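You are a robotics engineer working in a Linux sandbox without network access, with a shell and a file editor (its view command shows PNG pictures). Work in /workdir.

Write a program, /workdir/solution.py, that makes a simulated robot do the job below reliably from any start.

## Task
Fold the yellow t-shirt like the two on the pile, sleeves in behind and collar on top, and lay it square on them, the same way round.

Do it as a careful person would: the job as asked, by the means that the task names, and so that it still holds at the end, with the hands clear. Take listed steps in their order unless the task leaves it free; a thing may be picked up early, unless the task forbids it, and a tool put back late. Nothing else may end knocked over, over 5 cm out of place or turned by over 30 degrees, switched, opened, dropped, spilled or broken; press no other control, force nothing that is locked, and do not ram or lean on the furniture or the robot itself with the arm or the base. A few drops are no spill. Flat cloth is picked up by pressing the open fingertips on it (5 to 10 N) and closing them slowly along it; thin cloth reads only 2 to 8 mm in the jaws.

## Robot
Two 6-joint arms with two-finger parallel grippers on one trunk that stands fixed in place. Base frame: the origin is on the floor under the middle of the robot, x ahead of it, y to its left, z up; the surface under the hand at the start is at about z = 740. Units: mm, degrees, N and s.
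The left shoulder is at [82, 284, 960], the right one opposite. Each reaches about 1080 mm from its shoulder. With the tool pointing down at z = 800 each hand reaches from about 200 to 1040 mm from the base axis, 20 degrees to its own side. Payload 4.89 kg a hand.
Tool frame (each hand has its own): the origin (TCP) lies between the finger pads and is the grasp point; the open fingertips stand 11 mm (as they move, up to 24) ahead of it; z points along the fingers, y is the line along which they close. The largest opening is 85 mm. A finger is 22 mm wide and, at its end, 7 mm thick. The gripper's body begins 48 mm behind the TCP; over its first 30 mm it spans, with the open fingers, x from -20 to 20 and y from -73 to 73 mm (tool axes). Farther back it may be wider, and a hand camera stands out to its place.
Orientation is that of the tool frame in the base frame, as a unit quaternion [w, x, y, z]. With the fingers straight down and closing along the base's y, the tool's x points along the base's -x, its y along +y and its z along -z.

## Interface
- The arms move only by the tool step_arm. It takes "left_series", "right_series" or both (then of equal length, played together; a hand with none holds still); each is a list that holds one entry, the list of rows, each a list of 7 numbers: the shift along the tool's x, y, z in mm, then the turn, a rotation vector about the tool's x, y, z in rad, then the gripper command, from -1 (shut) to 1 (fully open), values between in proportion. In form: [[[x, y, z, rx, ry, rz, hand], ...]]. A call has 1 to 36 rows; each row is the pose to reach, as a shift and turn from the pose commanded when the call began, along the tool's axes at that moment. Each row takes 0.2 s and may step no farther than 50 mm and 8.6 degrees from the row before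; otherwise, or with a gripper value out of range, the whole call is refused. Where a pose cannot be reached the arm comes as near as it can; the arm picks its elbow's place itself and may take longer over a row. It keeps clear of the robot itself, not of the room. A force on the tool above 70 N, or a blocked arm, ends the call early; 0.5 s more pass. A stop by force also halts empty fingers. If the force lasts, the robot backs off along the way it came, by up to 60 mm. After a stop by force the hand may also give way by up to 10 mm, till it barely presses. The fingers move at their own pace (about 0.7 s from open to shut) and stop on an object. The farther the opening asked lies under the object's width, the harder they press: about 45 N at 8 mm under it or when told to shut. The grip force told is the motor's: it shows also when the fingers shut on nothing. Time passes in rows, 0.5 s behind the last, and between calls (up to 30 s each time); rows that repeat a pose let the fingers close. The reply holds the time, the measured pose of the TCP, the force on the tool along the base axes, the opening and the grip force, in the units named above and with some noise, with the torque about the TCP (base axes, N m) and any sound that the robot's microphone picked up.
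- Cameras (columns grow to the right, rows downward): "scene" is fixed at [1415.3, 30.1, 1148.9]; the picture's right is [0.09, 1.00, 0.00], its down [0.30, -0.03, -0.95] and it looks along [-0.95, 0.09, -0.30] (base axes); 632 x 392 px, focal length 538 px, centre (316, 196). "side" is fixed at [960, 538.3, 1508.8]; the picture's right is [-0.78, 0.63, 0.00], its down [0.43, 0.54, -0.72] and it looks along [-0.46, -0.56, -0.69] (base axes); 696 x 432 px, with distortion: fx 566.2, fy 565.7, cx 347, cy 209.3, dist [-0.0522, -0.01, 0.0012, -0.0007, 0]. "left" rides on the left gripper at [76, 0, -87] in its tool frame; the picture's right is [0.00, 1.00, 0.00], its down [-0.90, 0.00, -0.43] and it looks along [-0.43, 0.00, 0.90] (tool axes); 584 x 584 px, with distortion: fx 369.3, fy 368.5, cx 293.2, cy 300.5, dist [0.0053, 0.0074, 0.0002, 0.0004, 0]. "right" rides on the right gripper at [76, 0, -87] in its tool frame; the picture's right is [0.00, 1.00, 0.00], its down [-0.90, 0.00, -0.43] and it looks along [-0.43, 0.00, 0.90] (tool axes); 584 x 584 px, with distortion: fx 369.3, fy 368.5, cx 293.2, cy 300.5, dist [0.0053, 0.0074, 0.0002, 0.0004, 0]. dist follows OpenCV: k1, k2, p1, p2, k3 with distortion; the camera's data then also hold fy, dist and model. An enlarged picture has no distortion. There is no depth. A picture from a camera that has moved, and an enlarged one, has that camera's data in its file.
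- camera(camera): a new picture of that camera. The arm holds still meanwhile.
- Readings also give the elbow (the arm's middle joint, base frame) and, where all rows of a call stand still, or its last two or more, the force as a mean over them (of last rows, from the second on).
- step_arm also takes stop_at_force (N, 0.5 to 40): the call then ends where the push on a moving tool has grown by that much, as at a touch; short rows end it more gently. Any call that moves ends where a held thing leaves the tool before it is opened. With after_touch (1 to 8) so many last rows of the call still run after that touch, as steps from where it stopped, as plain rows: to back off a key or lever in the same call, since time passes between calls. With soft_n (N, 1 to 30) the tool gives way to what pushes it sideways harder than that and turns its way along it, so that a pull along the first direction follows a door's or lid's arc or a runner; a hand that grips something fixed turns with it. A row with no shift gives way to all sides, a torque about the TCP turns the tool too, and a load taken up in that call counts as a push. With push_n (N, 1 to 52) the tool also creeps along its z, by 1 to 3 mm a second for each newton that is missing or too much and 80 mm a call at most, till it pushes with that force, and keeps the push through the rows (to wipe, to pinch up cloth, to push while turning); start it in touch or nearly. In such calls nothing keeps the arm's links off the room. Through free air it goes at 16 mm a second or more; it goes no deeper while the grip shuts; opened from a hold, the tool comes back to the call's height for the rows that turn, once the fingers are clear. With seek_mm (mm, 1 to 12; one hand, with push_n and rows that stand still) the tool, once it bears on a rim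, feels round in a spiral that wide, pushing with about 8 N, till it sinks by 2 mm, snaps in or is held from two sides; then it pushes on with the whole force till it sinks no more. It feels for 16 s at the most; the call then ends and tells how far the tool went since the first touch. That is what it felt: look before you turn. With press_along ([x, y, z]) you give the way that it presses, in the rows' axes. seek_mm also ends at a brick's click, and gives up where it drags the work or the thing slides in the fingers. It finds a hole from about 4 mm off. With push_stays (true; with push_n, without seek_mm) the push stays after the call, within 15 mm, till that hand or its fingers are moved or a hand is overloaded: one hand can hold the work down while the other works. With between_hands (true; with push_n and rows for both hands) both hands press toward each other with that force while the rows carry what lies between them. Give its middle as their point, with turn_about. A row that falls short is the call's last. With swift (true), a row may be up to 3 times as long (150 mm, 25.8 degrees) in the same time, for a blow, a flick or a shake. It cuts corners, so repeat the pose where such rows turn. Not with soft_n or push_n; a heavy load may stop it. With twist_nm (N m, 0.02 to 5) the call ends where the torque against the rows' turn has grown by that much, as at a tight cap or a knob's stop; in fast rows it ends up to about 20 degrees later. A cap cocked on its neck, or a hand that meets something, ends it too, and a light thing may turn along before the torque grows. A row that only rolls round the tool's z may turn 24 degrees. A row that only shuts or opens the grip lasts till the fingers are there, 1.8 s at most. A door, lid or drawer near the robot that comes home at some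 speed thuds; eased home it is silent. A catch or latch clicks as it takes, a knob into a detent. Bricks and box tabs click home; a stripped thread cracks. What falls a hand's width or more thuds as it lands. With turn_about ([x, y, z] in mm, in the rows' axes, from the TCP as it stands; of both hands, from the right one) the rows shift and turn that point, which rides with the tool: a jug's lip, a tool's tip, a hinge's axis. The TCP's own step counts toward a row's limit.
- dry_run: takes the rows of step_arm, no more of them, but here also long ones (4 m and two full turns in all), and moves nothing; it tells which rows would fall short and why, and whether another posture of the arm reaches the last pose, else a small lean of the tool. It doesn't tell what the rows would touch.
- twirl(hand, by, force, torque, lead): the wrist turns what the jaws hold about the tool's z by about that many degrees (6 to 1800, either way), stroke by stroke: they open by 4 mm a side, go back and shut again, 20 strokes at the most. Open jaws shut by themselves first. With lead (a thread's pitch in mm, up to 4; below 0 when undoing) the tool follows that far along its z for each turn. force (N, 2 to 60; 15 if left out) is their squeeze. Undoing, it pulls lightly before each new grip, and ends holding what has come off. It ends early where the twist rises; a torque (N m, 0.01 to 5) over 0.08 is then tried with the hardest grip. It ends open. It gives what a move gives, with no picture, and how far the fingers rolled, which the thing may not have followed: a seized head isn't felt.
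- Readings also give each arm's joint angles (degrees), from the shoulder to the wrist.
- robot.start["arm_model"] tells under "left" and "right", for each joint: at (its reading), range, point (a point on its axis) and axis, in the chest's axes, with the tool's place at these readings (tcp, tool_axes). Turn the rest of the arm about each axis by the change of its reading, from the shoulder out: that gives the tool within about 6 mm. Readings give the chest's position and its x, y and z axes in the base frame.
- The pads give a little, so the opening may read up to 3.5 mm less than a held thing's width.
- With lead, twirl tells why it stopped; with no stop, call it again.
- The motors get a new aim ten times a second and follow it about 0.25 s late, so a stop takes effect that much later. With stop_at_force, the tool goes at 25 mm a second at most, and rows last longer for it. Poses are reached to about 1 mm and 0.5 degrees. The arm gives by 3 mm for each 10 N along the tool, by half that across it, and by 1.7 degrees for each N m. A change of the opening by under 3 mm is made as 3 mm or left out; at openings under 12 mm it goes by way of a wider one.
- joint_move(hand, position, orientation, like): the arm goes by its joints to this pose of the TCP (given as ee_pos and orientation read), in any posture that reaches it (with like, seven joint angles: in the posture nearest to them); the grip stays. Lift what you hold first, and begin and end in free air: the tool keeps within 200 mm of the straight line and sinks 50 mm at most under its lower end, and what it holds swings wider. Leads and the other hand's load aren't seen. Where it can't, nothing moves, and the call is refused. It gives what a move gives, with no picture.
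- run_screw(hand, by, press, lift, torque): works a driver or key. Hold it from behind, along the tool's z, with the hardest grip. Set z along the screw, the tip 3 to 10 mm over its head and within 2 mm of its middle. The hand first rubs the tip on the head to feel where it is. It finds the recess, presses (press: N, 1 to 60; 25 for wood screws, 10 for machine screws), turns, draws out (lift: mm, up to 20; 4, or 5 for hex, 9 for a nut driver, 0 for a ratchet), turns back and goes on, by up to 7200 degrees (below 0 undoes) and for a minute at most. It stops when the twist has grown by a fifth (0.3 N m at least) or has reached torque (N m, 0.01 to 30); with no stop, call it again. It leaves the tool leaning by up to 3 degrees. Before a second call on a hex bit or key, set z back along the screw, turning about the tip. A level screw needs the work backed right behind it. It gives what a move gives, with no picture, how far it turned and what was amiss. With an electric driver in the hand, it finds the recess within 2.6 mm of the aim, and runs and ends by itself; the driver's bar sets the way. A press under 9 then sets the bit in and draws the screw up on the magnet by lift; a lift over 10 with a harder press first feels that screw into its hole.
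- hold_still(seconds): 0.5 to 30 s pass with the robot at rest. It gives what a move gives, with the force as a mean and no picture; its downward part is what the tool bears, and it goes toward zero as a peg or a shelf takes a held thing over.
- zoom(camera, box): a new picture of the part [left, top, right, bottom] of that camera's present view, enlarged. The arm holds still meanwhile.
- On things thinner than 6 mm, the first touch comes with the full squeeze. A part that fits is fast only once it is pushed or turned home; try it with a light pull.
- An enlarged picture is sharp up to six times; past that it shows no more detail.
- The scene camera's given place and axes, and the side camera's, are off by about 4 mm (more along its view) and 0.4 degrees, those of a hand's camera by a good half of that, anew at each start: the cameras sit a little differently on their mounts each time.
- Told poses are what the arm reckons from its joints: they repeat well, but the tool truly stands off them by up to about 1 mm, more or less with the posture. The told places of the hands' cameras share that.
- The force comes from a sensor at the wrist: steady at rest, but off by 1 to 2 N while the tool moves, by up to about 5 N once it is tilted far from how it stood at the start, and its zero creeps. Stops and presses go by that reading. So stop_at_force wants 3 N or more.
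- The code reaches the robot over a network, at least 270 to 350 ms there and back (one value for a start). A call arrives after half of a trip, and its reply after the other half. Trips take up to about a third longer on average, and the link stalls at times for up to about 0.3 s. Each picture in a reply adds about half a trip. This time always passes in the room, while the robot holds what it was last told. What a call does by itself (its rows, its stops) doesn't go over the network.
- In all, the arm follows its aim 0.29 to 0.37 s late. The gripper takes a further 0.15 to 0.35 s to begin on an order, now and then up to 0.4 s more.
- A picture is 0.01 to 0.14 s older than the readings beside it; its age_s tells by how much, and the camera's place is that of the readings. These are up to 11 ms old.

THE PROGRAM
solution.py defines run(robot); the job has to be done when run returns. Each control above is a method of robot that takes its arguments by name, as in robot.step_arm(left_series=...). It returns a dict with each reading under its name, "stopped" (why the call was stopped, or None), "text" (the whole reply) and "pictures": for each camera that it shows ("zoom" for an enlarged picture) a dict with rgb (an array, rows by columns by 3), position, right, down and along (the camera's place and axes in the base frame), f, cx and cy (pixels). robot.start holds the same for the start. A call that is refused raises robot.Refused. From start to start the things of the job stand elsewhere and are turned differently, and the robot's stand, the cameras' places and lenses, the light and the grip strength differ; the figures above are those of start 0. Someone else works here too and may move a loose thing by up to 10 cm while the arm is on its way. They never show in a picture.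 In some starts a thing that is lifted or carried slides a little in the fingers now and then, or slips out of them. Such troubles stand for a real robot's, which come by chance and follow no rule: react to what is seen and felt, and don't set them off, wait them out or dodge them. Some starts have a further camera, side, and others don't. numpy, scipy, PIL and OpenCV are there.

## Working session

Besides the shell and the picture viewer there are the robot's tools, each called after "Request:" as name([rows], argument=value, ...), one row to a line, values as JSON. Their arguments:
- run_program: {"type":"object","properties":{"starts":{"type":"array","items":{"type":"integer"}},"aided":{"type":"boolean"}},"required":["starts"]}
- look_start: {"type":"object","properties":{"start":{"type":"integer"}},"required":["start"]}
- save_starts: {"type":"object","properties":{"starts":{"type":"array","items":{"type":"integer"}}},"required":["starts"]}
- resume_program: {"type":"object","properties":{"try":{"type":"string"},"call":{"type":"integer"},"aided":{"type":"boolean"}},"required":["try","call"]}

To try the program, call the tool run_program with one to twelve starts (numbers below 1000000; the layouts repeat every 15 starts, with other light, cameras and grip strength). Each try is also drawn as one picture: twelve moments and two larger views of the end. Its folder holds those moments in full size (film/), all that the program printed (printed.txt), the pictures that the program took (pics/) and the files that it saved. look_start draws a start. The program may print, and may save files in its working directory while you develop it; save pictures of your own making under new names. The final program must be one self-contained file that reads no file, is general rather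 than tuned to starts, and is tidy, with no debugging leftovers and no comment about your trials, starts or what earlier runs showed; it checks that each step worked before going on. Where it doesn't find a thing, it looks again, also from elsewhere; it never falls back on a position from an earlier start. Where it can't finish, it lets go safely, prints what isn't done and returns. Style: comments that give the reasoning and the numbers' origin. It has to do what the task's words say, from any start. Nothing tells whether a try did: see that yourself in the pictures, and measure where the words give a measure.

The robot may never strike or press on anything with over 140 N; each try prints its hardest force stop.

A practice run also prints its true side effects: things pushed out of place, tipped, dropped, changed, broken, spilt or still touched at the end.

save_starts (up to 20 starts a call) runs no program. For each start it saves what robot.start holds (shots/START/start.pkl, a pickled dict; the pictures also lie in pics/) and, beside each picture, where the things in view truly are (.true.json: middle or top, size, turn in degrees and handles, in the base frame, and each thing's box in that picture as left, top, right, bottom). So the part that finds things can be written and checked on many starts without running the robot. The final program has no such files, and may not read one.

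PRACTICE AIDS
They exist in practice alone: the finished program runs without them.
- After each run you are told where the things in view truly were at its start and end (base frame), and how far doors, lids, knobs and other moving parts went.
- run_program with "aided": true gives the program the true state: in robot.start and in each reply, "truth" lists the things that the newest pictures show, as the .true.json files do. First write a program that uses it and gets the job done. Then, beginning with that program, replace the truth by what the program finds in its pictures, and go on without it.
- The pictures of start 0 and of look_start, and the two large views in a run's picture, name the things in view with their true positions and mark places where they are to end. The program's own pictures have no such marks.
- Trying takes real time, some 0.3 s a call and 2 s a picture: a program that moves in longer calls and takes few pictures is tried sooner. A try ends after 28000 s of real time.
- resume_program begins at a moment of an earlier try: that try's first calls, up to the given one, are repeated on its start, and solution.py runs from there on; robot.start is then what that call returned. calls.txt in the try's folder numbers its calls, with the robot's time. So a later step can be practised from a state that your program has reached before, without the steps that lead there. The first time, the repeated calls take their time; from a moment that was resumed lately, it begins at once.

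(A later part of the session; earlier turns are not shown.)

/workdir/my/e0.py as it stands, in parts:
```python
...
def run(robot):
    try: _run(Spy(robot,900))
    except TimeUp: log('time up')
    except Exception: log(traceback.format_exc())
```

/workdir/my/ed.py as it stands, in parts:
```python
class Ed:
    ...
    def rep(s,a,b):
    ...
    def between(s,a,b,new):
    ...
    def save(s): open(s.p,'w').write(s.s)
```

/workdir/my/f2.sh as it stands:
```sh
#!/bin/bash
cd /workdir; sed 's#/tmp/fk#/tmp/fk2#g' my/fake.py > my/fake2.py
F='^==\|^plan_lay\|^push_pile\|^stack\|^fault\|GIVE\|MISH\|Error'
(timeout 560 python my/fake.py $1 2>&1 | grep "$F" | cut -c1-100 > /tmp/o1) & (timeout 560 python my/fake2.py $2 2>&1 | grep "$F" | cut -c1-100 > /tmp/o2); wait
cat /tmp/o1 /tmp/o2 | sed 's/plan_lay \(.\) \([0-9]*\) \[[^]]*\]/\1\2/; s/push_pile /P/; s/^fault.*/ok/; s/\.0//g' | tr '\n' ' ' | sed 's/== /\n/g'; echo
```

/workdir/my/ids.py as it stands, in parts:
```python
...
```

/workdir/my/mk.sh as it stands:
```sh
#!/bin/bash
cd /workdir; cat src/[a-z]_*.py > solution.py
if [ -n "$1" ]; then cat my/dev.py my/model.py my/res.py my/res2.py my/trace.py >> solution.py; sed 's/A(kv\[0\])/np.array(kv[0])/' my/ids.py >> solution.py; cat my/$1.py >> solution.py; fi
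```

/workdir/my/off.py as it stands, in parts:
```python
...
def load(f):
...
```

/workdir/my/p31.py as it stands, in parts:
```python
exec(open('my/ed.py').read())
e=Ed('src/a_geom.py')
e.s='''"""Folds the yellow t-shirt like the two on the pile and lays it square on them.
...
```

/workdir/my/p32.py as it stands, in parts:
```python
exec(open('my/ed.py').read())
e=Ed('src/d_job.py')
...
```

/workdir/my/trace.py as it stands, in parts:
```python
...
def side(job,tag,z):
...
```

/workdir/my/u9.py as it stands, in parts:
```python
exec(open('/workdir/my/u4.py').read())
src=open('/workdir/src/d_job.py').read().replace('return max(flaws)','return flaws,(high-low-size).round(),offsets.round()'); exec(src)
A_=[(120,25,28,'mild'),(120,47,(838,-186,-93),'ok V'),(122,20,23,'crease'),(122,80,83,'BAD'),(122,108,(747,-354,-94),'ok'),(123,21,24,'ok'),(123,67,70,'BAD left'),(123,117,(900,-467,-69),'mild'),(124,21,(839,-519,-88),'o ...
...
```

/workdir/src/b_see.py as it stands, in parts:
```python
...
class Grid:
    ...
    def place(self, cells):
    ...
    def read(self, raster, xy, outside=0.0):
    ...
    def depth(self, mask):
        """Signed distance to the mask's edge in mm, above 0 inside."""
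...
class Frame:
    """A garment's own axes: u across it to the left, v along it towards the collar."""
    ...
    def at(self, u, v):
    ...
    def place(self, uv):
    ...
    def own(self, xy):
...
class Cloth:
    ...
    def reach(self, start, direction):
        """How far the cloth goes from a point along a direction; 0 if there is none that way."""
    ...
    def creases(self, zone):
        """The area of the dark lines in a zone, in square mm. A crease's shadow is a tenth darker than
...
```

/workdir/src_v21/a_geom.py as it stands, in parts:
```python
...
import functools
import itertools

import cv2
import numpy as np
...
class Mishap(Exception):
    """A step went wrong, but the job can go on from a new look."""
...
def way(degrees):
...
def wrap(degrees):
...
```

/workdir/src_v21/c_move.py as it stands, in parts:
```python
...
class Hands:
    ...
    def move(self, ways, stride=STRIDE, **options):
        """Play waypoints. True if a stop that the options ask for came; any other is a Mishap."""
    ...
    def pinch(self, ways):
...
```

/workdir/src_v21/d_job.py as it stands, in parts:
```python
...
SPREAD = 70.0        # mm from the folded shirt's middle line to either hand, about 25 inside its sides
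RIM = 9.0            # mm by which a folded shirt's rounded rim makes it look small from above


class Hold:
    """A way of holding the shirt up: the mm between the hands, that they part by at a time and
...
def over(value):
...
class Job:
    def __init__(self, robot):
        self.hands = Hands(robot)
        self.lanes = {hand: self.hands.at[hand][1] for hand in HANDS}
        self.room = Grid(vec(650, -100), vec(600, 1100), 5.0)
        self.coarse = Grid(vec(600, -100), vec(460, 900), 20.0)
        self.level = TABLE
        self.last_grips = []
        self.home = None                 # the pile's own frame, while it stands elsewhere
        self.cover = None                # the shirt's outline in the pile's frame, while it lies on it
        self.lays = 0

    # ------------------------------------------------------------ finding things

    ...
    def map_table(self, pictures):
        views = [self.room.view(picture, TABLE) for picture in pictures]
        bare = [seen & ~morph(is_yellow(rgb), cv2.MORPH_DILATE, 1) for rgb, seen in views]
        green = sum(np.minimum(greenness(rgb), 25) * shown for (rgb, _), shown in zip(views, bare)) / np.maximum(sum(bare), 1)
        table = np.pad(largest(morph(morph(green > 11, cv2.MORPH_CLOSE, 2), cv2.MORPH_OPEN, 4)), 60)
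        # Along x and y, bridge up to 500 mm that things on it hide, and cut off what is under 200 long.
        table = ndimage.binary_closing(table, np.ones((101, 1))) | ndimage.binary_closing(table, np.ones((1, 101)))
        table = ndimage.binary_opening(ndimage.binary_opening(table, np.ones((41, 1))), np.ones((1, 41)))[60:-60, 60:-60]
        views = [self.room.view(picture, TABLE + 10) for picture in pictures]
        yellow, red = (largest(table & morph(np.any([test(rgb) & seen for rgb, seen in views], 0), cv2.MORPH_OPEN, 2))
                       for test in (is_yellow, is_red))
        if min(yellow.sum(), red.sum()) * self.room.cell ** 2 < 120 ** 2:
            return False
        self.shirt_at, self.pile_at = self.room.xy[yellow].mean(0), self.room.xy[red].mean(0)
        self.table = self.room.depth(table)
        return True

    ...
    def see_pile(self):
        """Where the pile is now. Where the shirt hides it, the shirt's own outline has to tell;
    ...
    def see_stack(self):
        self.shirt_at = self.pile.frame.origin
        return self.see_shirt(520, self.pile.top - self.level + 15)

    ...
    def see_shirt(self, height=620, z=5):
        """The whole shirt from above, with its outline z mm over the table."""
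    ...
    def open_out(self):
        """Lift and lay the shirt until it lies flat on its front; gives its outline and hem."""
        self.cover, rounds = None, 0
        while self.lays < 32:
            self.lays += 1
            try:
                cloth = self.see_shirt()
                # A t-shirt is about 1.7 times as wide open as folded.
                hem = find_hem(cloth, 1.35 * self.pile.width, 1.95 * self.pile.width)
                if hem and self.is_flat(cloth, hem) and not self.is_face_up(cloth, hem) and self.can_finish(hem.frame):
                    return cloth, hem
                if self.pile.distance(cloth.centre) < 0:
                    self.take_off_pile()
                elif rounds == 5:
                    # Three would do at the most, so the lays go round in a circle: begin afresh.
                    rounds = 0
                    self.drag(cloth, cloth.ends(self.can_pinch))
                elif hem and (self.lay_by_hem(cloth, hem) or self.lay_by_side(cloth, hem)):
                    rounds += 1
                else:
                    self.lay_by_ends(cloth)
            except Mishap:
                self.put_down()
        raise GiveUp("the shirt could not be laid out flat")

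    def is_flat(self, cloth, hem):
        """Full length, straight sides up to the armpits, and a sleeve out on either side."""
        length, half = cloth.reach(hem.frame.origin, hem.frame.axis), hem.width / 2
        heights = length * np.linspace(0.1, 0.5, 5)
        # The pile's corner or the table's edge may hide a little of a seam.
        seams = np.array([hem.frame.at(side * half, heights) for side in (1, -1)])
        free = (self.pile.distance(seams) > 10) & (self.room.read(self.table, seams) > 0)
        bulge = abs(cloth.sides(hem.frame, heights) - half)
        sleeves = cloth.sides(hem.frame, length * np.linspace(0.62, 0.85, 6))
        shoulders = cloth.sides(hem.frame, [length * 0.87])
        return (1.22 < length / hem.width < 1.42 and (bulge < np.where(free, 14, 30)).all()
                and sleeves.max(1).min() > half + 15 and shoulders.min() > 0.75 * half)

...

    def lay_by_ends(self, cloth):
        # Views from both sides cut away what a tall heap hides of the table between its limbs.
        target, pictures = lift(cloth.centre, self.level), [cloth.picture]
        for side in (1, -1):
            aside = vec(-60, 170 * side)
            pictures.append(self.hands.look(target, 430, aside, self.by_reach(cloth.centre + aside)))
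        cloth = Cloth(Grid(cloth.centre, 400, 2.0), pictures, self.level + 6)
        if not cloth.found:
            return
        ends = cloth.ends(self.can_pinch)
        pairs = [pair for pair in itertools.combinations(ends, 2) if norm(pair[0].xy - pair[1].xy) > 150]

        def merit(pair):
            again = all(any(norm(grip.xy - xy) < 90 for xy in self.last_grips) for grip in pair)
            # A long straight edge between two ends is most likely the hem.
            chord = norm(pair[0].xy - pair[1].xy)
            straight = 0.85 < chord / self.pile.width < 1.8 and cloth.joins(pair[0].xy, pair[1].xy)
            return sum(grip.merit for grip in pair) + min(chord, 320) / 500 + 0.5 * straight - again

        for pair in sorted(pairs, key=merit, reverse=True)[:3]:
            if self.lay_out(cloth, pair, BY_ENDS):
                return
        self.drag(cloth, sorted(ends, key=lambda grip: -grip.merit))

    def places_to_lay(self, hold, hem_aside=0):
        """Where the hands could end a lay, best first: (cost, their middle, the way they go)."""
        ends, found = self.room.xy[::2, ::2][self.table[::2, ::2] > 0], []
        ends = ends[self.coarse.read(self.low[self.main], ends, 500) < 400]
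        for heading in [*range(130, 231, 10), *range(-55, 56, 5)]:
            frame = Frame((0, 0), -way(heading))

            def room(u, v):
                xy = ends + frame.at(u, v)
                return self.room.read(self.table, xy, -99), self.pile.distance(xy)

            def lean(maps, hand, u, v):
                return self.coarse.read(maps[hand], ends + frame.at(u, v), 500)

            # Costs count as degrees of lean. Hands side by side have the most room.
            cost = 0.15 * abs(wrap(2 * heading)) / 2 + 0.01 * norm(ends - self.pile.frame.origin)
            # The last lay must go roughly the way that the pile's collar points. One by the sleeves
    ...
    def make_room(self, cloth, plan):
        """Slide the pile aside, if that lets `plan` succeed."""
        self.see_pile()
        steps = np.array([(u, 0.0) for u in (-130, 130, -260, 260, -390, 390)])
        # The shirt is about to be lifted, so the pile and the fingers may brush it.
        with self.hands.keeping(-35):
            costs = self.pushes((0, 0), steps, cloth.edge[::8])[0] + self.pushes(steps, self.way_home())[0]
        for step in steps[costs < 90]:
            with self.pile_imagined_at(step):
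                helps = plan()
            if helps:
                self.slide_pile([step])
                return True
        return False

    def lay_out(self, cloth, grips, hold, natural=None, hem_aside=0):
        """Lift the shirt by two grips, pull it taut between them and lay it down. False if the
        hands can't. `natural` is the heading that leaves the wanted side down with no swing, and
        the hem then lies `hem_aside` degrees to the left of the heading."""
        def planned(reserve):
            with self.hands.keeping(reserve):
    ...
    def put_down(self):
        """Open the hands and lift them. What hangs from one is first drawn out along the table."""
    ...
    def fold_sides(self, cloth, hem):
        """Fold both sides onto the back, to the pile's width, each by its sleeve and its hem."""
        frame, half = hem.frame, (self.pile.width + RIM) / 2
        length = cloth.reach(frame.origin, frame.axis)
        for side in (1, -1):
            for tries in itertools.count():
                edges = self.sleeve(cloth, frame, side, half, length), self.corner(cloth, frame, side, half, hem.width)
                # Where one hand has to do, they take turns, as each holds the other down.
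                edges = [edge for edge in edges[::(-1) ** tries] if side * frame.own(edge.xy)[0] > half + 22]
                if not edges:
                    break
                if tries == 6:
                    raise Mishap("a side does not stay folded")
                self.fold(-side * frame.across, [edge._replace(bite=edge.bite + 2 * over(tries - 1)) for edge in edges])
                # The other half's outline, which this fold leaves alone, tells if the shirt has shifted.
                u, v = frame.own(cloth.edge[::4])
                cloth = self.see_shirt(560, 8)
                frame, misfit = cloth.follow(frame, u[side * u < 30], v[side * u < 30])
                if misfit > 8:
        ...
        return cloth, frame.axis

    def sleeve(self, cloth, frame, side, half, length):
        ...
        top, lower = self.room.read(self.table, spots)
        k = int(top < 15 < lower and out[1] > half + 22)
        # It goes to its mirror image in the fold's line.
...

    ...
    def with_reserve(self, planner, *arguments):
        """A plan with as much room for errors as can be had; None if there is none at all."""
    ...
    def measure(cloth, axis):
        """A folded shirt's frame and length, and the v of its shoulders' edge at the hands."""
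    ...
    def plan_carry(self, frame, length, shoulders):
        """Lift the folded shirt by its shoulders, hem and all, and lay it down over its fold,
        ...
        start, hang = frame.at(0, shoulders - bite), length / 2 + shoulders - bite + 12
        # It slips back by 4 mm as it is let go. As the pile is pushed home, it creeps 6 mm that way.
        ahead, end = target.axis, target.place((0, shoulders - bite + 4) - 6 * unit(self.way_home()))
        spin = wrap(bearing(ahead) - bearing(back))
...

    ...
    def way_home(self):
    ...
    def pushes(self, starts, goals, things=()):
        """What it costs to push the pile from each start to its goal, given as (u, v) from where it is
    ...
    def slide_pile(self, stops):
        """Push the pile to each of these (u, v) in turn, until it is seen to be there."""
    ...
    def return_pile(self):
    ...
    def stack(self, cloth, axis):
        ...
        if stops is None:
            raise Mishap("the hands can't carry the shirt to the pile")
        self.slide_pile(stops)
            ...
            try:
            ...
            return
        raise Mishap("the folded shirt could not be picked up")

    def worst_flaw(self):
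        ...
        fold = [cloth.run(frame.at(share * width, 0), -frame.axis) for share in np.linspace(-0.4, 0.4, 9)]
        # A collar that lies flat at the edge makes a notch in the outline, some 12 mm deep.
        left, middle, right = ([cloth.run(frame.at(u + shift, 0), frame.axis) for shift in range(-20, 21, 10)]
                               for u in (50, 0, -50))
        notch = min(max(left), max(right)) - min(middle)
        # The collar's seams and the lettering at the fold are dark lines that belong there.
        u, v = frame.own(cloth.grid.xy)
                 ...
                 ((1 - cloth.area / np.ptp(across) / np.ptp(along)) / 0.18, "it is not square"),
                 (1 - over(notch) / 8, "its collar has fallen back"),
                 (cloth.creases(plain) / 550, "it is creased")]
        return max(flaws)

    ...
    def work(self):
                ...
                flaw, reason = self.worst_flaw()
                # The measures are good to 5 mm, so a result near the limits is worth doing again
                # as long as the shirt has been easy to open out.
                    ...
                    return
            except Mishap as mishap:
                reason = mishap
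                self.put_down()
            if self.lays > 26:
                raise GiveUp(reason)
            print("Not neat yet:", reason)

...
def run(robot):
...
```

View /workdir/my/v.png

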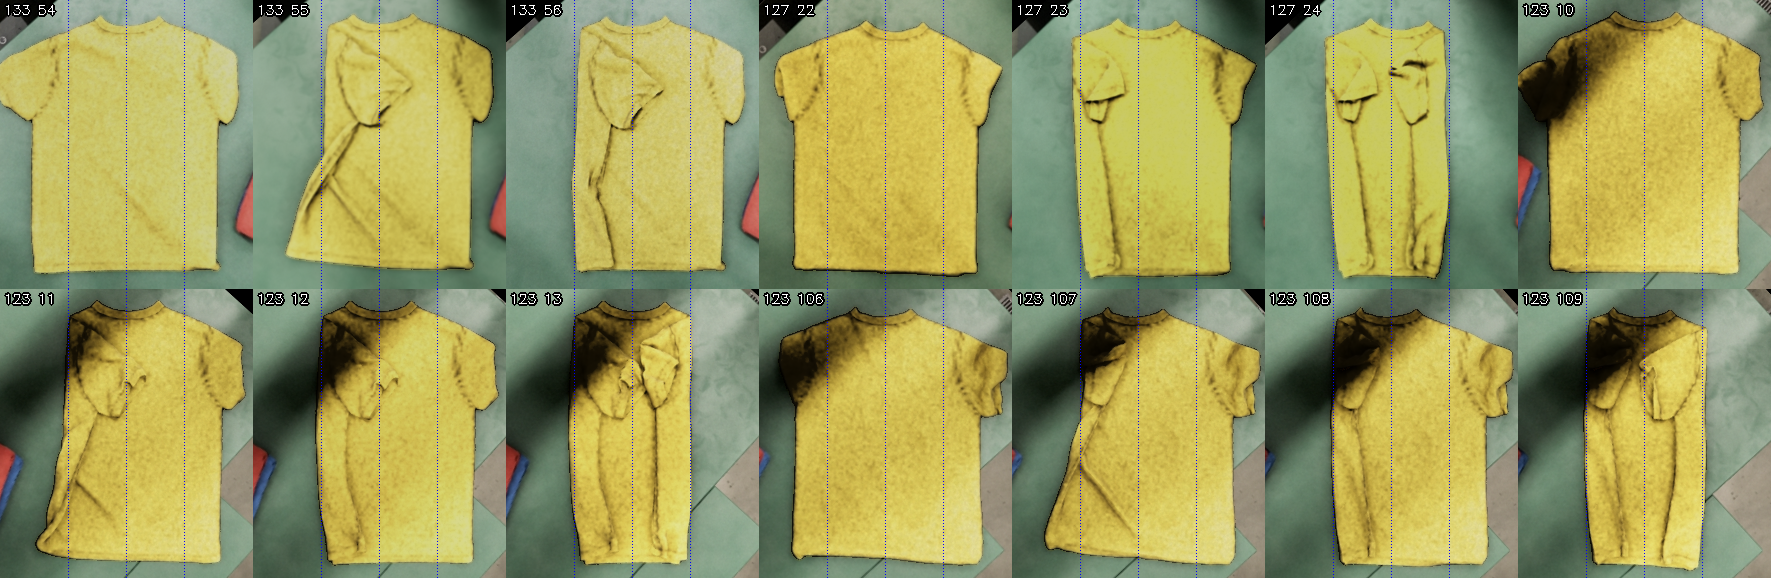

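```bash
cd /workdir; python3 - <<'E'
exec(open('my/ed.py').read())
e=Ed('src/a_geom.py')
e.rep('import itertools\n','import itertools\nimport time\n')
e.save()
e=Ed('src/d_job.py')
e.rep('''RIM = 9.0            # mm by which a folded shirt's rounded rim makes it look small from above
''','''RIM = 9.0            # mm by which a folded shirt's rounded rim makes it look small from above
LAYS = 60            # the most lays, and
PATIENCE = 12500.0   # the most seconds of real time, that opening the shirt out may take in all
''')
e.rep('''        self.lays = 0

''','''        self.lays, self.began = 0, time.monotonic()

    def spent(self):
        """The share of the lays or of the time that is used up."""
        return max(self.lays / LAYS, (time.monotonic() - self.began) / PATIENCE)

''')
e.rep('''        self.table = self.room.depth(table)
''','''        self.table, self.places = self.room.depth(table), {}
''')
e.rep('while self.lays < 32:','while self.spent() < 1:')
e.rep('''        """Full length, straight sides up to the armpits, and a sleeve out on either side."""''',
'''        """Full length, straight sides up to the armpits, a sleeve out on either side, the collar in
        the middle, and no folds on the back."""''')
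e.rep('''        return (1.22 < length / hem.width < 1.42 and (bulge < np.where(free, 14, 30)).all()
                and sleeves.max(1).min() > half + 15 and shoulders.min() > 0.75 * half)''',
'''        u, v = hem.frame.own(cloth.grid.xy)
        return (hem.fault < 1.3 and 1.22 < length / hem.width < 1.42 and (bulge < np.where(free, 14, 30)).all()
                and sleeves.max(1).min() > half + 15 and shoulders.min() > 0.75 * half and abs(cloth.collar(hem.frame)) < 26
                and cloth.creases((abs(u) < half - 45) & (v > 35) & (v < length - 55)) < 900)''')
e.rep('''    def lay_by_ends(self, cloth):
''','''    def lay_by_ends(self, cloth):
        # The pile's own place leaves the most room.
        if self.home is not None and self.pushes((0, 0), [self.way_home()], cloth.edge[::8])[0] < 90:
            self.see_pile()
            self.return_pile()
''')
e.rep('''        """Where the hands could end a lay, best first: (cost, their middle, the way they go)."""
''','''        """Where the hands could end a lay, best first: (cost, their middle, the way they go)."""
        key = hold, np.sign(wrap(hem_aside)), *self.pile.frame.origin.round()
        if key not in self.places:
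            self.places[key] = self.rate_places(hold, hem_aside)
        return self.places[key]

    def rate_places(self, hold, hem_aside):
''')
e.rep('''        """Slide the pile aside, if that lets `plan` succeed."""
        self.see_pile()
''','''        """Slide the pile aside, if that lets `plan` succeed."""
''')
e.rep('''                helps = plan()
            if helps:
                self.slide_pile([step])
''','''                helps, goal = plan(), self.pile.frame.origin
            if helps:
                self.see_pile()
                self.slide_pile([self.pile.frame.own(goal)])
''')
e.rep('''        frame, half = hem.frame, (self.pile.width + RIM) / 2
        length = cloth.reach(frame.origin, frame.axis)
''','''        # Between the two hands a fold bulges by 3 mm. The shirt's middle line runs from hem to collar.
        half, length = (self.pile.width + RIM) / 2 - 3, cloth.reach(hem.frame.origin, hem.frame.axis)
        frame = Frame(hem.frame.origin, hem.frame.at(cloth.collar(hem.frame), length) - hem.frame.origin)
''')
e.rep('> half + 22]','> half + 24]')
e.rep('out[1] > half + 22','out[1] > half + 24')
e.rep('''        # It slips back by 4 mm as it is let go. As the pile is pushed home, it creeps 6 mm that way.
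        ahead, end = target.axis, target.place((0, shoulders - bite + 4) - 6''','''        # It slips back by 10 mm as it is let go. As the pile is pushed home, it creeps 6 mm that way.
        ahead, end = target.axis, target.place((0, shoulders - bite + 10) - 6''')
e.between('''        self.see_pile()
        stops = self.with_reserve(self.plan_stack''','''            self.shirt_at = self.pile.frame.origin
            self.hands.move(plan[1], stride=32)''','''        self.see_pile()
        for _ in range(6):
            # The pile never stops just where it should; if that matters, it is pushed again.
            stops = self.with_reserve(self.plan_stack, *self.measure(cloth, axis))
            if stops is None:
                break
            self.slide_pile(stops)
            cloth = self.see_shirt(520, 15)
            plan = self.plan_carry(*self.measure(cloth, axis))
            if plan is None:
                continue
            try:
                self.hands.pinch(plan[0])
            except Mishap:
                self.put_down()
                cloth = self.see_shirt(520, 15)
                continue
''')
e.rep('''raise Mishap("the folded shirt could not be picked up")''','''raise Mishap("the hands can't carry the shirt to the pile")''')
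e.between('''                # The measures are good to 5 mm, so''','''                    return
            except Mishap as mishap''','''                if flaw <= 1:
''')
e.rep('''            if self.lays > 26:
''','''            # With too little time left to open it out again, it is best left as it is.
            if self.spent() > 0.75:
''')
e.rep('''        # A collar that lies flat at the edge makes a notch in the outline, some 12 mm deep.
        left, middle, right = ([cloth.run(frame.at(u + shift, 0), frame.axis) for shift in range(-20, 21, 10)]
                               for u in (50, 0, -50))
        notch = min(max(left), max(right)) - min(middle)
''','''        # The collar makes a notch in the outline, some 12 mm deep, unless the hem shows beyond it.
        collar = cloth.collar(frame)
        left, middle, right = (cloth.run(frame.at(collar + u, 0), frame.axis) for u in (50, 0, -50))
''')
e.rep('''                 (1 - over(notch) / 8, "its collar has fallen back"),
''','''                 (abs(collar) / 25 * (min(left, right) - middle > 4), "its collar is off the middle"),
''')
e.save()
E
python3 my/u9.py 2>&1 | tail -19; ls runs/023_start124 | head -20; grep -n "plan_carry\|worst_flaw\|def stack\|lays\|fold_sides\|make_room" my/dev.py my/fake.py my/res.py my/res2.py my/trace.py | cut -c1-170
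```

```text
size edges stick askew crooked square collar creased
120 mild       0.36  0.24  0.30  0.13  0.65  0.57  0.00  0.71 [9 2] [-4  1  5  3  6  6  6  6] 182 219
120 ok V       0.37  0.32  0.29  0.01  0.30  0.35  0.00  0.64 [ 3 -9] [-8  2 -5 -7  6  6  6  6] 182 219
122 crease     0.27  0.39  0.17  0.18  0.10  0.39  0.00  1.43 [-1 -7] [  7  -3   6 -10   6   6   6   6] 179 217
122 BAD        0.56  0.68  0.34  0.03  0.35  0.47  0.00  2.68 [  3 -14] [ -2  -3   1 -17   6   6   6  10] 179 217
122 ok         0.59  0.75  0.42  0.19  0.30  0.39  0.00  0.68 [  9 -15] [  1  -4  10 -19   6   6   6   9] 179 217
123 ok         0.81  0.51  0.44  0.18  0.65  0.65  0.16  0.24 [20  4] [-8 -8 13 -4  6  6  6  6] 182 219
123 BAD left   0.64  0.61  0.10  0.29  0.20  0.21  0.00  1.37 [ 16 -10] [-10  -5   6 -15   6   6   6   6] 182 219
123 mild       1.08  0.94  0.41  0.14  0.30  0.43  1.12  0.63 [ 27 -11] [-15 -12  12 -23   6   6   6   6] 182 219
124 ok         0.36  0.54  0.40  0.11  0.20  0.52  0.64  0.42 [ 9 -9] [ -6  -5   3 -13   6   6   6   6] 178 217
125 ok         0.37  0.40  0.15  0.11  0.25  0.21  0.64  0.58 [ 0 -9] [ -6  -1  -6 -10   6   6   6   6] 179 216
127 ok         0.84  0.50  0.12  0.15  0.30  0.34  0.48  0.30 [21 -2] [ -9 -11  12 -13   6   6   6   6] 177 217
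129 ok         0.49  0.47  0.21  0.11  0.05  0.30  0.00  0.55 [  3 -12] [ -5   1  -2 -12   6   6   6   6] 176 215
130 MESS       1.18  0.71  0.96  0.62  1.95  1.49  0.00  0.15 [29  9] [-12 -10  18   0   6   6   6   6] 178 216
130 ok         0.59  0.40  0.26  0.17  0.35  0.28  0.64  0.00 [  8 -15] [ -4   5   4 -10   6   6   6   6] 178 216
131 ok V       0.40  0.72  0.26  0.21  0.20  0.32  0.00  0.95 [  8 -10] [ -1  -8   7 -18   6   6   6   7] 178 218
133 crease     0.53  0.35  0.23  0.14  0.25  0.53  0.00  0.94 [13  0] [-5 -5  9 -5  6  6  6  6] 179 217
133 ok         0.73  0.67  0.15  0.51  0.35  0.43  0.80  0.01 [18  4] [ -7 -17  11 -12   6   6   6   6] 179 217
calls.txt
film
film.png
pics
printed.txt
solution.py
my/trace.py:31:wrap_tag('fold_sides','f',lambda s,r,*a:ob(*r))
my/trace.py:43:_wf=Job.worst_flaw
my/trace.py:46:Job.worst_flaw=wf
```

```bash
cd /workdir; sed -i 's/if self.spent() > 0.75:/if self.spent() > 0.7:/' src/d_job.py; my/mk.sh e0; my/f2.sh 0,2,3,4,5,7 8,9,10,11,12,13,14; ls shots/6/pics shots/1/pics; ls -d runs/*start*6 runs/*start21 runs/*start1 runs/*start16 runs/*start31 runs/*start46 runs/*start61 runs/*start76 runs/*start91 2>/dev/null | tr '\n' ' '
```

```text
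start 0 sim 198 cpu 9.1 E20 ([340, -210], 190, (0, 0)) H20 ([680, 100], 50, (0, 0)) stack ok 
start 2 sim 238 cpu 9.4 E20 ([290, -300], 170, (0, 0)) H20 ([630, -80], 40, (0, 0)) P[60, -0] P[-0, 200] stack P[-60, -200] ok 
start 3 sim 249 cpu 8 E20 ([330, -400], 180, (0, 0)) H20 ([740, -190], 45, (0, 0)) P[75, 29] P[-108, 280] stack P[30, -303] ok 
start 4 sim 252 cpu 9.8 E20 ([320, -440], 170, (0, 0)) H20 ([730, -220], 40, (0, 0)) P[40, 1] P[-12, 320] stack P[-28, -321] ok 
start 5 sim 229 cpu 8.8 E20 ([320, -370], 180, (0, 180)) H20 ([630, 40], 50, (0, 0)) P[8, 83] stack P[-9, -82] ok 
start 7 sim 206 cpu 6.9 E20 ([400, -290], 170, (180, 0)) H20 ([620, -240], -40, (0, 0)) stack ok 
start 8 sim 256 cpu 9.5 E20 ([320, -380], 180, (0, 0)) H20 ([710, -180], 40, (0, 0)) P[83, 309] P[-97, 25] stack P[8, -334] ok 
start 9 sim 255 cpu 12.6 E20 ([350, -420], 170, (0, 0)) H20 ([730, -250], 35, (0, 0)) P[20, 0] P[0, 360] stack P[-20, -360] ok 
start 10 sim 208 cpu 16.4 E20 None E10 ([280, -200], 170, (0, 0)) H20 ([640, 10], 40, (0, 0)) stack ok 
start 11 sim 199 cpu 7.3 E20 ([290, -170], 170, (0, 0)) H20 ([620, 20], 40, (0, 0)) stack ok 
start 12 sim 265 cpu 10.1 E20 ([320, -350], 180, (0, 0)) H20 ([670, -120], 45, (0, 0)) P[-98, -219] P[-274, 122] stack P[98, 219] P[273, -122] ok 
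start 13 sim 203 cpu 6.6 E20 ([330, -270], 190, (0, 0)) H20 ([610, -260], -45, (0, 0)) stack ok 
start 14 sim 204 cpu 7 E20 ([430, -140], 210, (0, 0)) H20 ([650, 10], 40, (0, 0)) stack ok 
shots/1/pics:
000_left.json
000_left.png
000_left.true.json
000_right.json
000_right.png
000_right.true.json
000_scene.json
000_scene.png
000_scene.true.json
000_side.json
000_side.png
000_side.true.json

shots/6/pics:
000_left.json
000_left.png
000_left.true.json
000_right.json
000_right.png
000_right.true.json
000_scene.json
000_scene.png
000_scene.true.json
000_side.json
000_side.png
000_side.true.json
runs/005_start6 runs/014_start6 runs/015_start6 runs/016_start26 runs/017_start16 runs/017_start16 runs/017_start31 runs/018_start46 runs/018_start46 runs/018_start61 runs/019_start6 runs/020_start21 runs/020_start6 runs/021_start6 runs/022_start76 runs/022_start76 runs/022_start91 
```

```bash
cd /workdir; python3 - <<'E'
import cv2,numpy as np,json
ims=[]
for s in (6,1):
    a=cv2.imread(f'shots/{s}/pics/000_scene.png'); b=cv2.imread(f'shots/{s}/pics/000_side.png')
    ims.append(np.hstack([cv2.resize(a,(696,432)),cv2.resize(b,(696,432))]))
cv2.imwrite('my/v.png',np.vstack(ims))
for s in (6,1):
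    seen=set()
    for c in ('scene','side','left','right'):
        for t in (lambda j:j if isinstance(j,list) else j.get('things',j))(json.load(open(f'shots/{s}/pics/000_{c}.true.json'))):
            n=t.get('name')
            if n not in seen: seen.add(n); print(s,{k:v for k,v in t.items() if k!='box'})
import pickle
for s in (6,1):
    st=pickle.load(open(f'shots/{s}/start.pkl','rb')); print(s,{k:st[k] for k in st if k.endswith(('ee_pos','elbow','angles')) or k.startswith('chest p')})
E
for r in 019_start6 020_start6 020_start21 021_start6; do echo == $r; cut -c1-150 runs/$r/printed.txt | head -12; done
```

```text
6 {'name': 'yellow t-shirt', 'centre': [599.0, -295.0, 762.0], 'corners': [[721.0, -216.0, 742.0], [553.0, -203.0, 745.0], [499.0, -357.0, 760.0], [680.0, -425.0, 746.0]], 'top_z': 809.0, 'own_corners': [[636.0, -306.0, 742.0], [650.0, -287.0, 741.0], [600.0, -204.0, 741.0], [691.0, -395.0, 743.0]], 'lies_open': 0.27, 'neck': [593.0, -345.0, 741.0]}
6 {'name': 'folded red t-shirt', 'centre': [560.0, -9.0, 771.0], 'size': [189.0, 229.0, 21.0], 'yaw': 93.0, 'tilt': 0, 'foot_top_z': [761.0, 782.0]}
6 {'name': 'folded blue t-shirt', 'centre': [548.0, -15.0, 750.0], 'size': [189.0, 229.0, 21.0], 'yaw': 91.0, 'tilt': 0, 'foot_top_z': [738.0, 762.0]}
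1 {'name': 'yellow t-shirt', 'centre': [752.0, -403.0, 762.0], 'corners': [[633.0, -488.0, 742.0], [801.0, -492.0, 745.0], [849.0, -336.0, 760.0], [664.0, -277.0, 746.0]], 'top_z': 809.0, 'own_corners': [[714.0, -393.0, 742.0], [701.0, -413.0, 741.0], [755.0, -494.0, 741.0], [654.0, -307.0, 743.0]], 'lies_open': 0.27, 'neck': [755.0, -353.0, 742.0]}
1 {'name': 'folded red t-shirt', 'centre': [778.0, -673.0, 771.0], 'size': [189.0, 229.0, 21.0], 'yaw': -74.0, 'tilt': 0, 'foot_top_z': [761.0, 782.0]}
1 {'name': 'folded blue t-shirt', 'centre': [788.0, -661.0, 750.0], 'size': [189.0, 229.0, 21.0], 'yaw': -77.0, 'tilt': 0, 'foot_top_z': [738.0, 762.0]}
6 {'left_ee_pos': [473.2, -26.3, 1105.7], 'left_joint angles': [34.5, 13.9, 0.0, 79.8, 93.6, 90.0, 34.5], 'left_elbow': [140.0, 356.1, 1372.7], 'right_ee_pos': [463.0, -531.1, 1018.5], 'right_joint angles': [-34.1, -10.6, 0.0, 118.0, 107.4, 90.0, -34.1], 'right_elbow': [-1.1, -369.9, 1378.0], 'chest position': [0.0, -0.0, 960.0]}
1 {'left_ee_pos': [473.7, -27.8, 1105.5], 'left_joint angles': [34.6, 14.1, 0.0, 79.6, 93.7, 90.0, 34.5], 'left_elbow': [141.0, 356.0, 1372.0], 'right_ee_pos': [435.5, -541.6, 1004.7], 'right_joint angles': [-37.9, -13.6, 0.0, 122.4, 108.9, 90.0, -37.9], 'right_elbow': [-13.9, -352.9, 1373.0], 'chest position': [0.1, -0.0, 960.2]}
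== 019_start6
== 020_start6
== 020_start21
== 021_start6cut: runs/019_start6/printed.txt: No such file or directory
```

View /workdir/my/v.png

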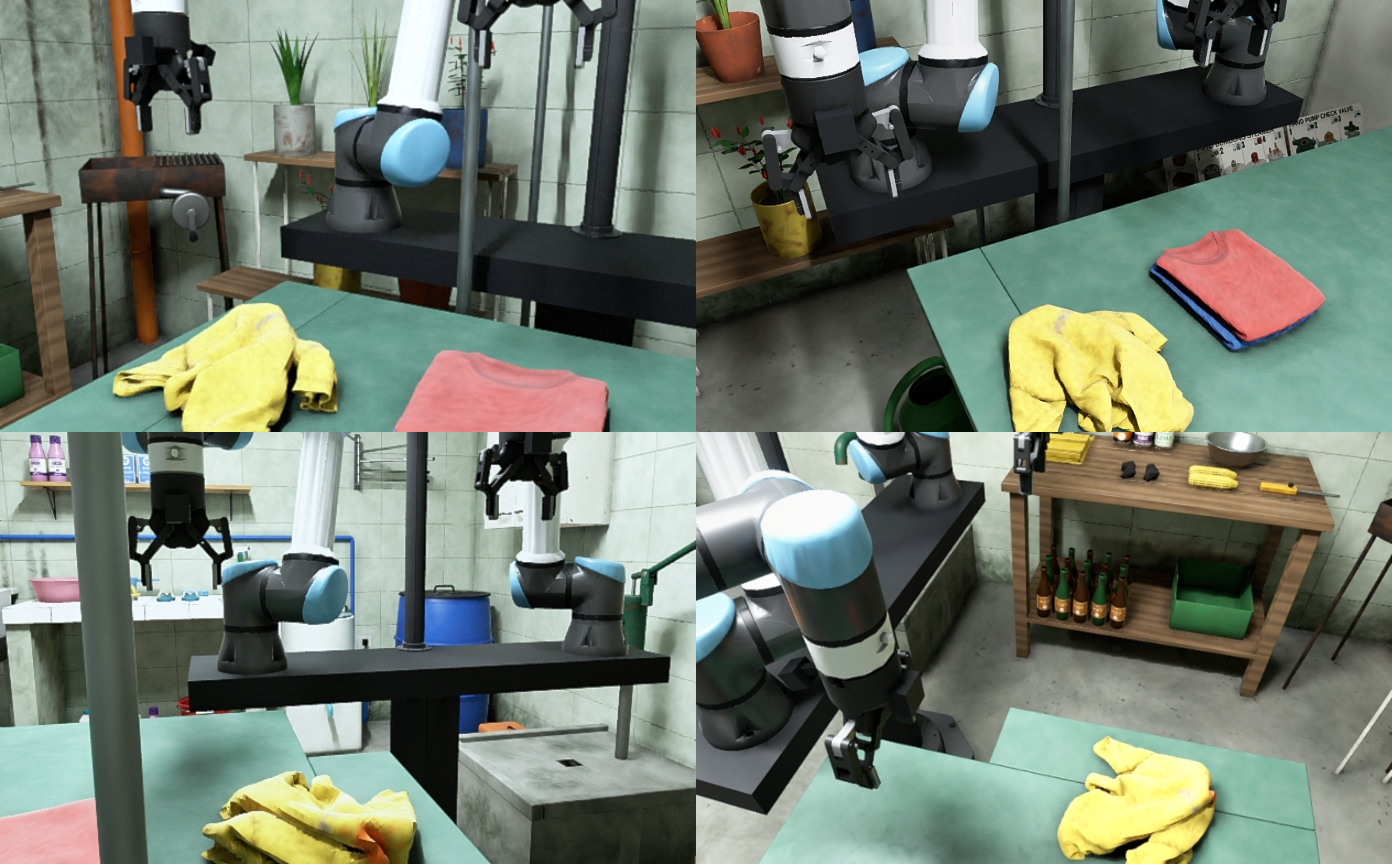

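```bash
cd /workdir; sed -i 's/Spy(robot,900)/Spy(robot,600)/' my/e0.py; my/mk.sh e0; python3 -c "import ast;ast.parse(open('solution.py').read())"; sed -n 25,50p my/trace.py | cut -c1-220
```

```text
wrap_tag('open_out','o',lambda s,r:(r[1].frame.origin,bearing(r[1].frame.axis),r[1].width))
wrap_tag('is_face_up',None,lambda s,r,c,h:(r,bearing(h.frame.axis)))
wrap_tag('push_pile',None,lambda s,r,d,t,h:(np.round(t),))
wrap_tag('fold',None,lambda s,r,o,e:([np.round(x.xy).tolist() for x in e],))
wrap_tag('plan_lay',None,lambda s,r,*a:({BY_HEM:'H',BY_ENDS:'E',BY_SIDE:'S'}[a[1]],s.hands.reserve,s.pile.frame.origin,r and (r[2].tolist(),r[3],r[4]),))
wrap_tag('is_flat',None,lambda s,r,c,h:(r,h.fault,h.width,c.area/1000,c.reach(h.frame.origin,h.frame.axis)))
wrap_tag('fold_sides','f',lambda s,r,*a:ob(*r))
wrap_tag('fold_hem','half',lambda s,r,*a:(*ob(*r),))
wrap_tag('stack','st',lambda s,r,*a:())
wrap_tag('see_pile',None,lambda s,r:(s.pile.frame.origin,bearing(s.pile.frame.axis)))
wrap_tag('see_stack','back',lambda s,r:(s.pile.frame.origin,bearing(s.pile.frame.axis),truth_fit(s)))
wrap_tag('return_pile',None,lambda s,r:())
wrap_tag('drag','o',lambda s,r,*a:())
_ss=Job.see_shirt
def ss(s,*a,**k): s.last=_ss(s,*a,**k); return s.last
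Job.see_shirt=ss
def ext(s):
    u,v=s.pile.frame.own(s.last.edge); return np.array([u.min(),u.max(),v.min(),v.max()])
_wf=Job.worst_flaw
def wf(s):
    TAG[0]='end'; r=_wf(s); log('fault',r,ext(s),*ob(s.last,s.pile.frame.axis)[1:],truth_fit(s)); return r
Job.worst_flaw=wf
_run=run
def side(job,tag,z):
    TAG[0]=tag
    try: job.hands.look(lift(job.shirt_at,job.level+z),150,aside=vec(0,-280),hands=('right',))
```

Request:
run_program(starts=[135,137,138,139,140,142,143,144,145,147,148,149], aided=true)

```text
start 135: the program ran to its end; ended at 399 s after 159 calls; force stops 0; side effects: none; picture: runs/024_start135/film.png
truly, at the start (base frame, mm): yellow t-shirt middle [801.0, 66.0, 762.0], its own corners (two of the hem, then the upper outer ends) [[767.0, 85.0, 742.0], [749.0, 69.0, 742.0], [782.0, -23.0, 741.0], [730.0, 183.0, 743.0]], the middle of its top edge [817.0, 114.0, 741.0], 27% lying open; folded red t-shirt middle [839.0, -186.0, 771.0], turned -93.0 degrees; folded blue t-shirt middle [849.0, -187.0, 750.0], turned -96.0 degrees
truly, at the end (base frame, mm): yellow t-shirt middle [835.0, -183.0, 795.0], its own corners (two of the hem, then the upper outer ends) [[945.0, -140.0, 804.0], [934.0, -210.0, 795.0], [883.0, -249.0, 792.0], [819.0, -167.0, 787.0]], the middle of its top edge [899.0, -186.0, 820.0], 25% lying open; folded red t-shirt middle [839.0, -186.0, 771.0], turned -93.0 degrees; folded blue t-shirt middle [849.0, -187.0, 750.0], turned -96.0 degrees
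The yellow t-shirt lies folded on the pile.

start 137: the program ran to its end; ended at 317 s after 129 calls; force stops 0; side effects: none; picture: runs/024_start137/film.png
truly, at the start (base frame, mm): yellow t-shirt middle [703.0, -82.0, 762.0], its own corners (two of the hem, then the upper outer ends) [[664.0, -74.0, 742.0], [652.0, -95.0, 741.0], [710.0, -173.0, 741.0], [601.0, 9.0, 743.0]], the middle of its top edge [704.0, -32.0, 741.0], 27% lying open; folded red t-shirt middle [740.0, -361.0, 771.0], turned -90.0 degrees; folded blue t-shirt middle [750.0, -358.0, 750.0], turned -92.0 degrees
truly, at the end (base frame, mm): yellow t-shirt middle [738.0, -365.0, 794.0], its own corners (two of the hem, then the upper outer ends) [[843.0, -328.0, 796.0], [849.0, -390.0, 793.0], [757.0, -430.0, 790.0], [730.0, -329.0, 789.0]], the middle of its top edge [834.0, -366.0, 789.0], 28% lying open; folded red t-shirt middle [743.0, -363.0, 771.0], turned -91.0 degrees; folded blue t-shirt middle [751.0, -362.0, 750.0], turned -93.0 degrees
The yellow t-shirt lies folded on the pile.

start 138: the program ran to its end; ended at 342 s after 131 calls; force stops 0; side effects: none; picture: runs/024_start138/film.png
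truly, at the start (base frame, mm): yellow t-shirt middle [844.0, -177.0, 762.0], its own corners (two of the hem, then the upper outer ends) [[804.0, -176.0, 742.0], [796.0, -198.0, 741.0], [867.0, -265.0, 741.0], [727.0, -105.0, 743.0]], the middle of its top edge [836.0, -127.0, 741.0], 27% lying open; folded red t-shirt middle [880.0, -485.0, 771.0], turned -69.0 degrees; folded blue t-shirt middle [888.0, -476.0, 750.0], turned -72.0 degrees
truly, at the end (base frame, mm): yellow t-shirt middle [876.0, -491.0, 795.0], its own corners (two of the hem, then the upper outer ends) [[972.0, -437.0, 792.0], [983.0, -487.0, 801.0], [894.0, -544.0, 797.0], [889.0, -445.0, 791.0]], the middle of its top edge [971.0, -464.0, 798.0], 26% lying open; folded red t-shirt middle [879.0, -484.0, 771.0], turned -70.0 degrees; folded blue t-shirt middle [886.0, -478.0, 750.0], turned -71.0 degrees
The yellow t-shirt lies folded on the pile.

start 139: the program ran to its end; ended at 335 s after 125 calls; force stops 0; side effects: none; picture: runs/024_start139/film.png
truly, at the start (base frame, mm): yellow t-shirt middle [794.0, -222.0, 762.0], its own corners (two of the hem, then the upper outer ends) [[755.0, -216.0, 742.0], [744.0, -237.0, 741.0], [807.0, -311.0, 741.0], [686.0, -137.0, 742.0]], the middle of its top edge [791.0, -171.0, 741.0], 28% lying open
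truly, at the end (base frame, mm): yellow t-shirt middle [823.0, -522.0, 796.0], its own corners (two of the hem, then the upper outer ends) [[923.0, -497.0, 793.0], [917.0, -562.0, 791.0], [825.0, -586.0, 798.0], [837.0, -489.0, 791.0]], the middle of its top edge [928.0, -529.0, 784.0], 25% lying open; folded red t-shirt middle [831.0, -520.0, 771.0], turned -90.0 degrees; folded blue t-shirt middle [839.0, -518.0, 750.0], turned -91.0 degrees
The yellow t-shirt lies folded on the pile.

start 140: the program ran to its end; ended at 607 s after 230 calls; force stops 2, the hardest at 70 N; side effects: none; picture: runs/024_start140/film.png
truly, at the start (base frame, mm): yellow t-shirt middle [708.0, 26.0, 762.0], its own corners (two of the hem, then the upper outer ends) [[669.0, 34.0, 742.0], [657.0, 13.0, 742.0], [715.0, -65.0, 741.0], [607.0, 117.0, 743.0]], the middle of its top edge [709.0, 76.0, 741.0], 27% lying open; folded red t-shirt middle [791.0, -253.0, 771.0], turned -112.0 degrees; folded blue t-shirt middle [800.0, -249.0, 750.0], turned -114.0 degrees
truly, at the end (base frame, mm): yellow t-shirt middle [426.0, -197.0, 757.0], its own corners (two of the hem, then the upper outer ends) [[537.0, -133.0, 742.0], [430.0, -226.0, 742.0], [418.0, -242.0, 750.0], [550.0, -257.0, 741.0]], the middle of its top edge [356.0, -294.0, 748.0], 33% lying open
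Not neat yet: it is creased

start 142: the program ran to its end; ended at 605 s after 244 calls; force stops 3, the hardest at 70 N; side effects: none; picture: runs/024_start142/film.png
truly, at the start (base frame, mm): yellow t-shirt middle [733.0, 359.0, 762.0], its own corners (two of the hem, then the upper outer ends) [[696.0, 372.0, 742.0], [682.0, 352.0, 741.0], [731.0, 268.0, 741.0], [647.0, 467.0, 734.0]], the middle of its top edge [739.0, 409.0, 741.0], 27% lying open; folded red t-shirt middle [784.0, 62.0, 771.0], turned -79.0 degrees; folded blue t-shirt middle [795.0, 75.0, 750.0], turned -82.0 degrees
truly, at the end (base frame, mm): yellow t-shirt middle [369.0, 6.0, 748.0], its own corners (two of the hem, then the upper outer ends) [[559.0, -127.0, 767.0], [565.0, 157.0, 746.0], [295.0, 206.0, 751.0], [277.0, -241.0, 753.0]], the middle of its top edge [304.0, -12.0, 742.0], 71% lying open

start 143: the program ran to its end; ended at 601 s after 212 calls; force stops 1, the hardest at 70 N; side effects: child tee is still touched; picture: runs/024_start143/film.png
truly, at the start (base frame, mm): yellow t-shirt middle [842.0, -171.0, 762.0], its own corners (two of the hem, then the upper outer ends) [[802.0, -172.0, 742.0], [796.0, -195.0, 741.0], [871.0, -257.0, 741.0], [721.0, -107.0, 743.0]], the middle of its top edge [830.0, -122.0, 741.0], 27% lying open; folded red t-shirt middle [807.0, -482.0, 771.0], turned -105.0 degrees; folded blue t-shirt middle [817.0, -482.0, 750.0], turned -107.0 degrees
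truly, at the end (base frame, mm): yellow t-shirt middle [692.0, -444.0, 1076.0], its own corners (two of the hem, then the upper outer ends) [[723.0, -480.0, 940.0], [691.0, -228.0, 1098.0], [690.0, -251.0, 1090.0], [684.0, -535.0, 1098.0]], the middle of its top edge [718.0, -495.0, 1047.0], 17% lying open; folded red t-shirt middle [793.0, -478.0, 771.0], turned -106.0 degrees; folded blue t-shirt middle [802.0, -480.0, 750.0], turned -107.0 degrees
Not neat yet: it is creased

start 144: the program ran to its end; ended at 602 s after 205 calls; force stops 0; side effects: child tee is still touched; picture: runs/024_start144/film.png
truly, at the start (base frame, mm): yellow t-shirt middle [836.0, -206.0, 762.0], its own corners (two of the hem, then the upper outer ends) [[798.0, -200.0, 742.0], [786.0, -221.0, 742.0], [847.0, -296.0, 741.0], [731.0, -119.0, 743.0]], the middle of its top edge [835.0, -156.0, 741.0], 27% lying open
truly, at the end (base frame, mm): yellow t-shirt middle [503.0, -441.0, 757.0], its own corners (two of the hem, then the upper outer ends) [[399.0, -505.0, 765.0], [456.0, -342.0, 758.0], [565.0, -550.0, 742.0], [457.0, -437.0, 757.0]], the middle of its top edge [465.0, -551.0, 743.0], 26% lying open; folded red t-shirt middle [896.0, -495.0, 771.0], turned -78.0 degrees; folded blue t-shirt middle [906.0, -485.0, 750.0], turned -79.0 degrees
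Not neat yet: it is creased

start 145: the program ran to its end; ended at 601 s after 252 calls; force stops 0; side effects: child tee is still touched; picture: runs/024_start145/film.png
truly, at the start (base frame, mm): yellow t-shirt middle [743.0, 20.0, 766.0], its own corners (two of the hem, then the upper outer ends) [[707.0, 34.0, 742.0], [694.0, 14.0, 742.0], [750.0, -66.0, 741.0], [648.0, 110.0, 741.0]], the middle of its top edge [748.0, 75.0, 741.0], 24% lying open; folded red t-shirt middle [766.0, -286.0, 771.0], turned -95.0 degrees; folded blue t-shirt middle [776.0, -287.0, 750.0], turned -97.0 degrees
truly, at the end (base frame, mm): yellow t-shirt middle [722.0, 40.0, 1000.0], its own corners (two of the hem, then the upper outer ends) [[630.0, 179.0, 820.0], [799.0, -72.0, 779.0], [850.0, -177.0, 1094.0], [607.0, 258.0, 1099.0]], the middle of its top edge [737.0, 60.0, 1029.0], 15% lying open; folded red t-shirt middle [766.0, -286.0, 771.0], turned -95.0 degrees; folded blue t-shirt middle [776.0, -287.0, 750.0], turned -97.0 degrees

start 147: the program ran to its end; ended at 405 s after 152 calls; force stops 0; side effects: none; picture: runs/024_start147/film.png
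truly, at the start (base frame, mm): yellow t-shirt middle [759.0, -105.0, 762.0], its own corners (two of the hem, then the upper outer ends) [[721.0, -97.0, 742.0], [709.0, -117.0, 742.0], [766.0, -196.0, 741.0], [658.0, -13.0, 743.0]], the middle of its top edge [760.0, -55.0, 741.0], 27% lying open; folded red t-shirt middle [808.0, -429.0, 771.0], turned -114.0 degrees; folded blue t-shirt middle [817.0, -424.0, 750.0], turned -116.0 degrees
truly, at the end (base frame, mm): yellow t-shirt middle [795.0, -432.0, 794.0], its own corners (two of the hem, then the upper outer ends) [[898.0, -467.0, 791.0], [867.0, -513.0, 795.0], [768.0, -495.0, 791.0], [804.0, -401.0, 791.0]], the middle of its top edge [883.0, -486.0, 794.0], 26% lying open; folded red t-shirt middle [799.0, -429.0, 771.0], turned -122.0 degrees; folded blue t-shirt middle [805.0, -428.0, 750.0], turned -124.0 degrees
The yellow t-shirt lies folded on the pile.

start 148: the program ran to its end; ended at 282 s after 120 calls; force stops 0; side effects: none; picture: runs/024_start148/film.png
truly, at the start (base frame, mm): yellow t-shirt middle [696.0, 330.0, 762.0], its own corners (two of the hem, then the upper outer ends) [[660.0, 346.0, 742.0], [645.0, 328.0, 742.0], [685.0, 240.0, 741.0], [615.0, 440.0, 743.0]], the middle of its top edge [708.0, 379.0, 741.0], 27% lying open; folded red t-shirt middle [749.0, 60.0, 771.0], turned -64.0 degrees; folded blue t-shirt middle [756.0, 65.0, 750.0], turned -67.0 degrees
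truly, at the end (base frame, mm): yellow t-shirt middle [753.0, 59.0, 795.0], its own corners (two of the hem, then the upper outer ends) [[807.0, 130.0, 791.0], [854.0, 93.0, 797.0], [790.0, 29.0, 790.0], [728.0, 96.0, 799.0]], the middle of its top edge [818.0, 76.0, 810.0], 27% lying open; folded red t-shirt middle [749.0, 60.0, 771.0], turned -64.0 degrees; folded blue t-shirt middle [756.0, 65.0, 750.0], turned -67.0 degrees
The yellow t-shirt lies folded on the pile.

start 149: the program ran to its end; ended at 245 s after 106 calls; force stops 0; side effects: none; picture: runs/024_start149/film.png
truly, at the start (base frame, mm): yellow t-shirt middle [774.0, 52.0, 762.0], its own corners (two of the hem, then the upper outer ends) [[738.0, 67.0, 742.0], [722.0, 49.0, 741.0], [764.0, -39.0, 741.0], [695.0, 166.0, 737.0]], the middle of its top edge [784.0, 101.0, 741.0], 27% lying open; folded red t-shirt middle [777.0, -283.0, 771.0], turned -72.0 degrees; folded blue t-shirt middle [786.0, -273.0, 750.0], turned -74.0 degrees
truly, at the end (base frame, mm): yellow t-shirt middle [770.0, -282.0, 794.0], its own corners (two of the hem, then the upper outer ends) [[853.0, -216.0, 791.0], [878.0, -282.0, 791.0], [783.0, -324.0, 790.0], [779.0, -227.0, 791.0]], the middle of its top edge [875.0, -270.0, 791.0], 26% lying open; folded red t-shirt middle [777.0, -283.0, 771.0], turned -72.0 degrees; folded blue t-shirt middle [786.0, -273.0, 750.0], turned -74.0 degrees
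The yellow t-shirt lies folded on the pile.
```

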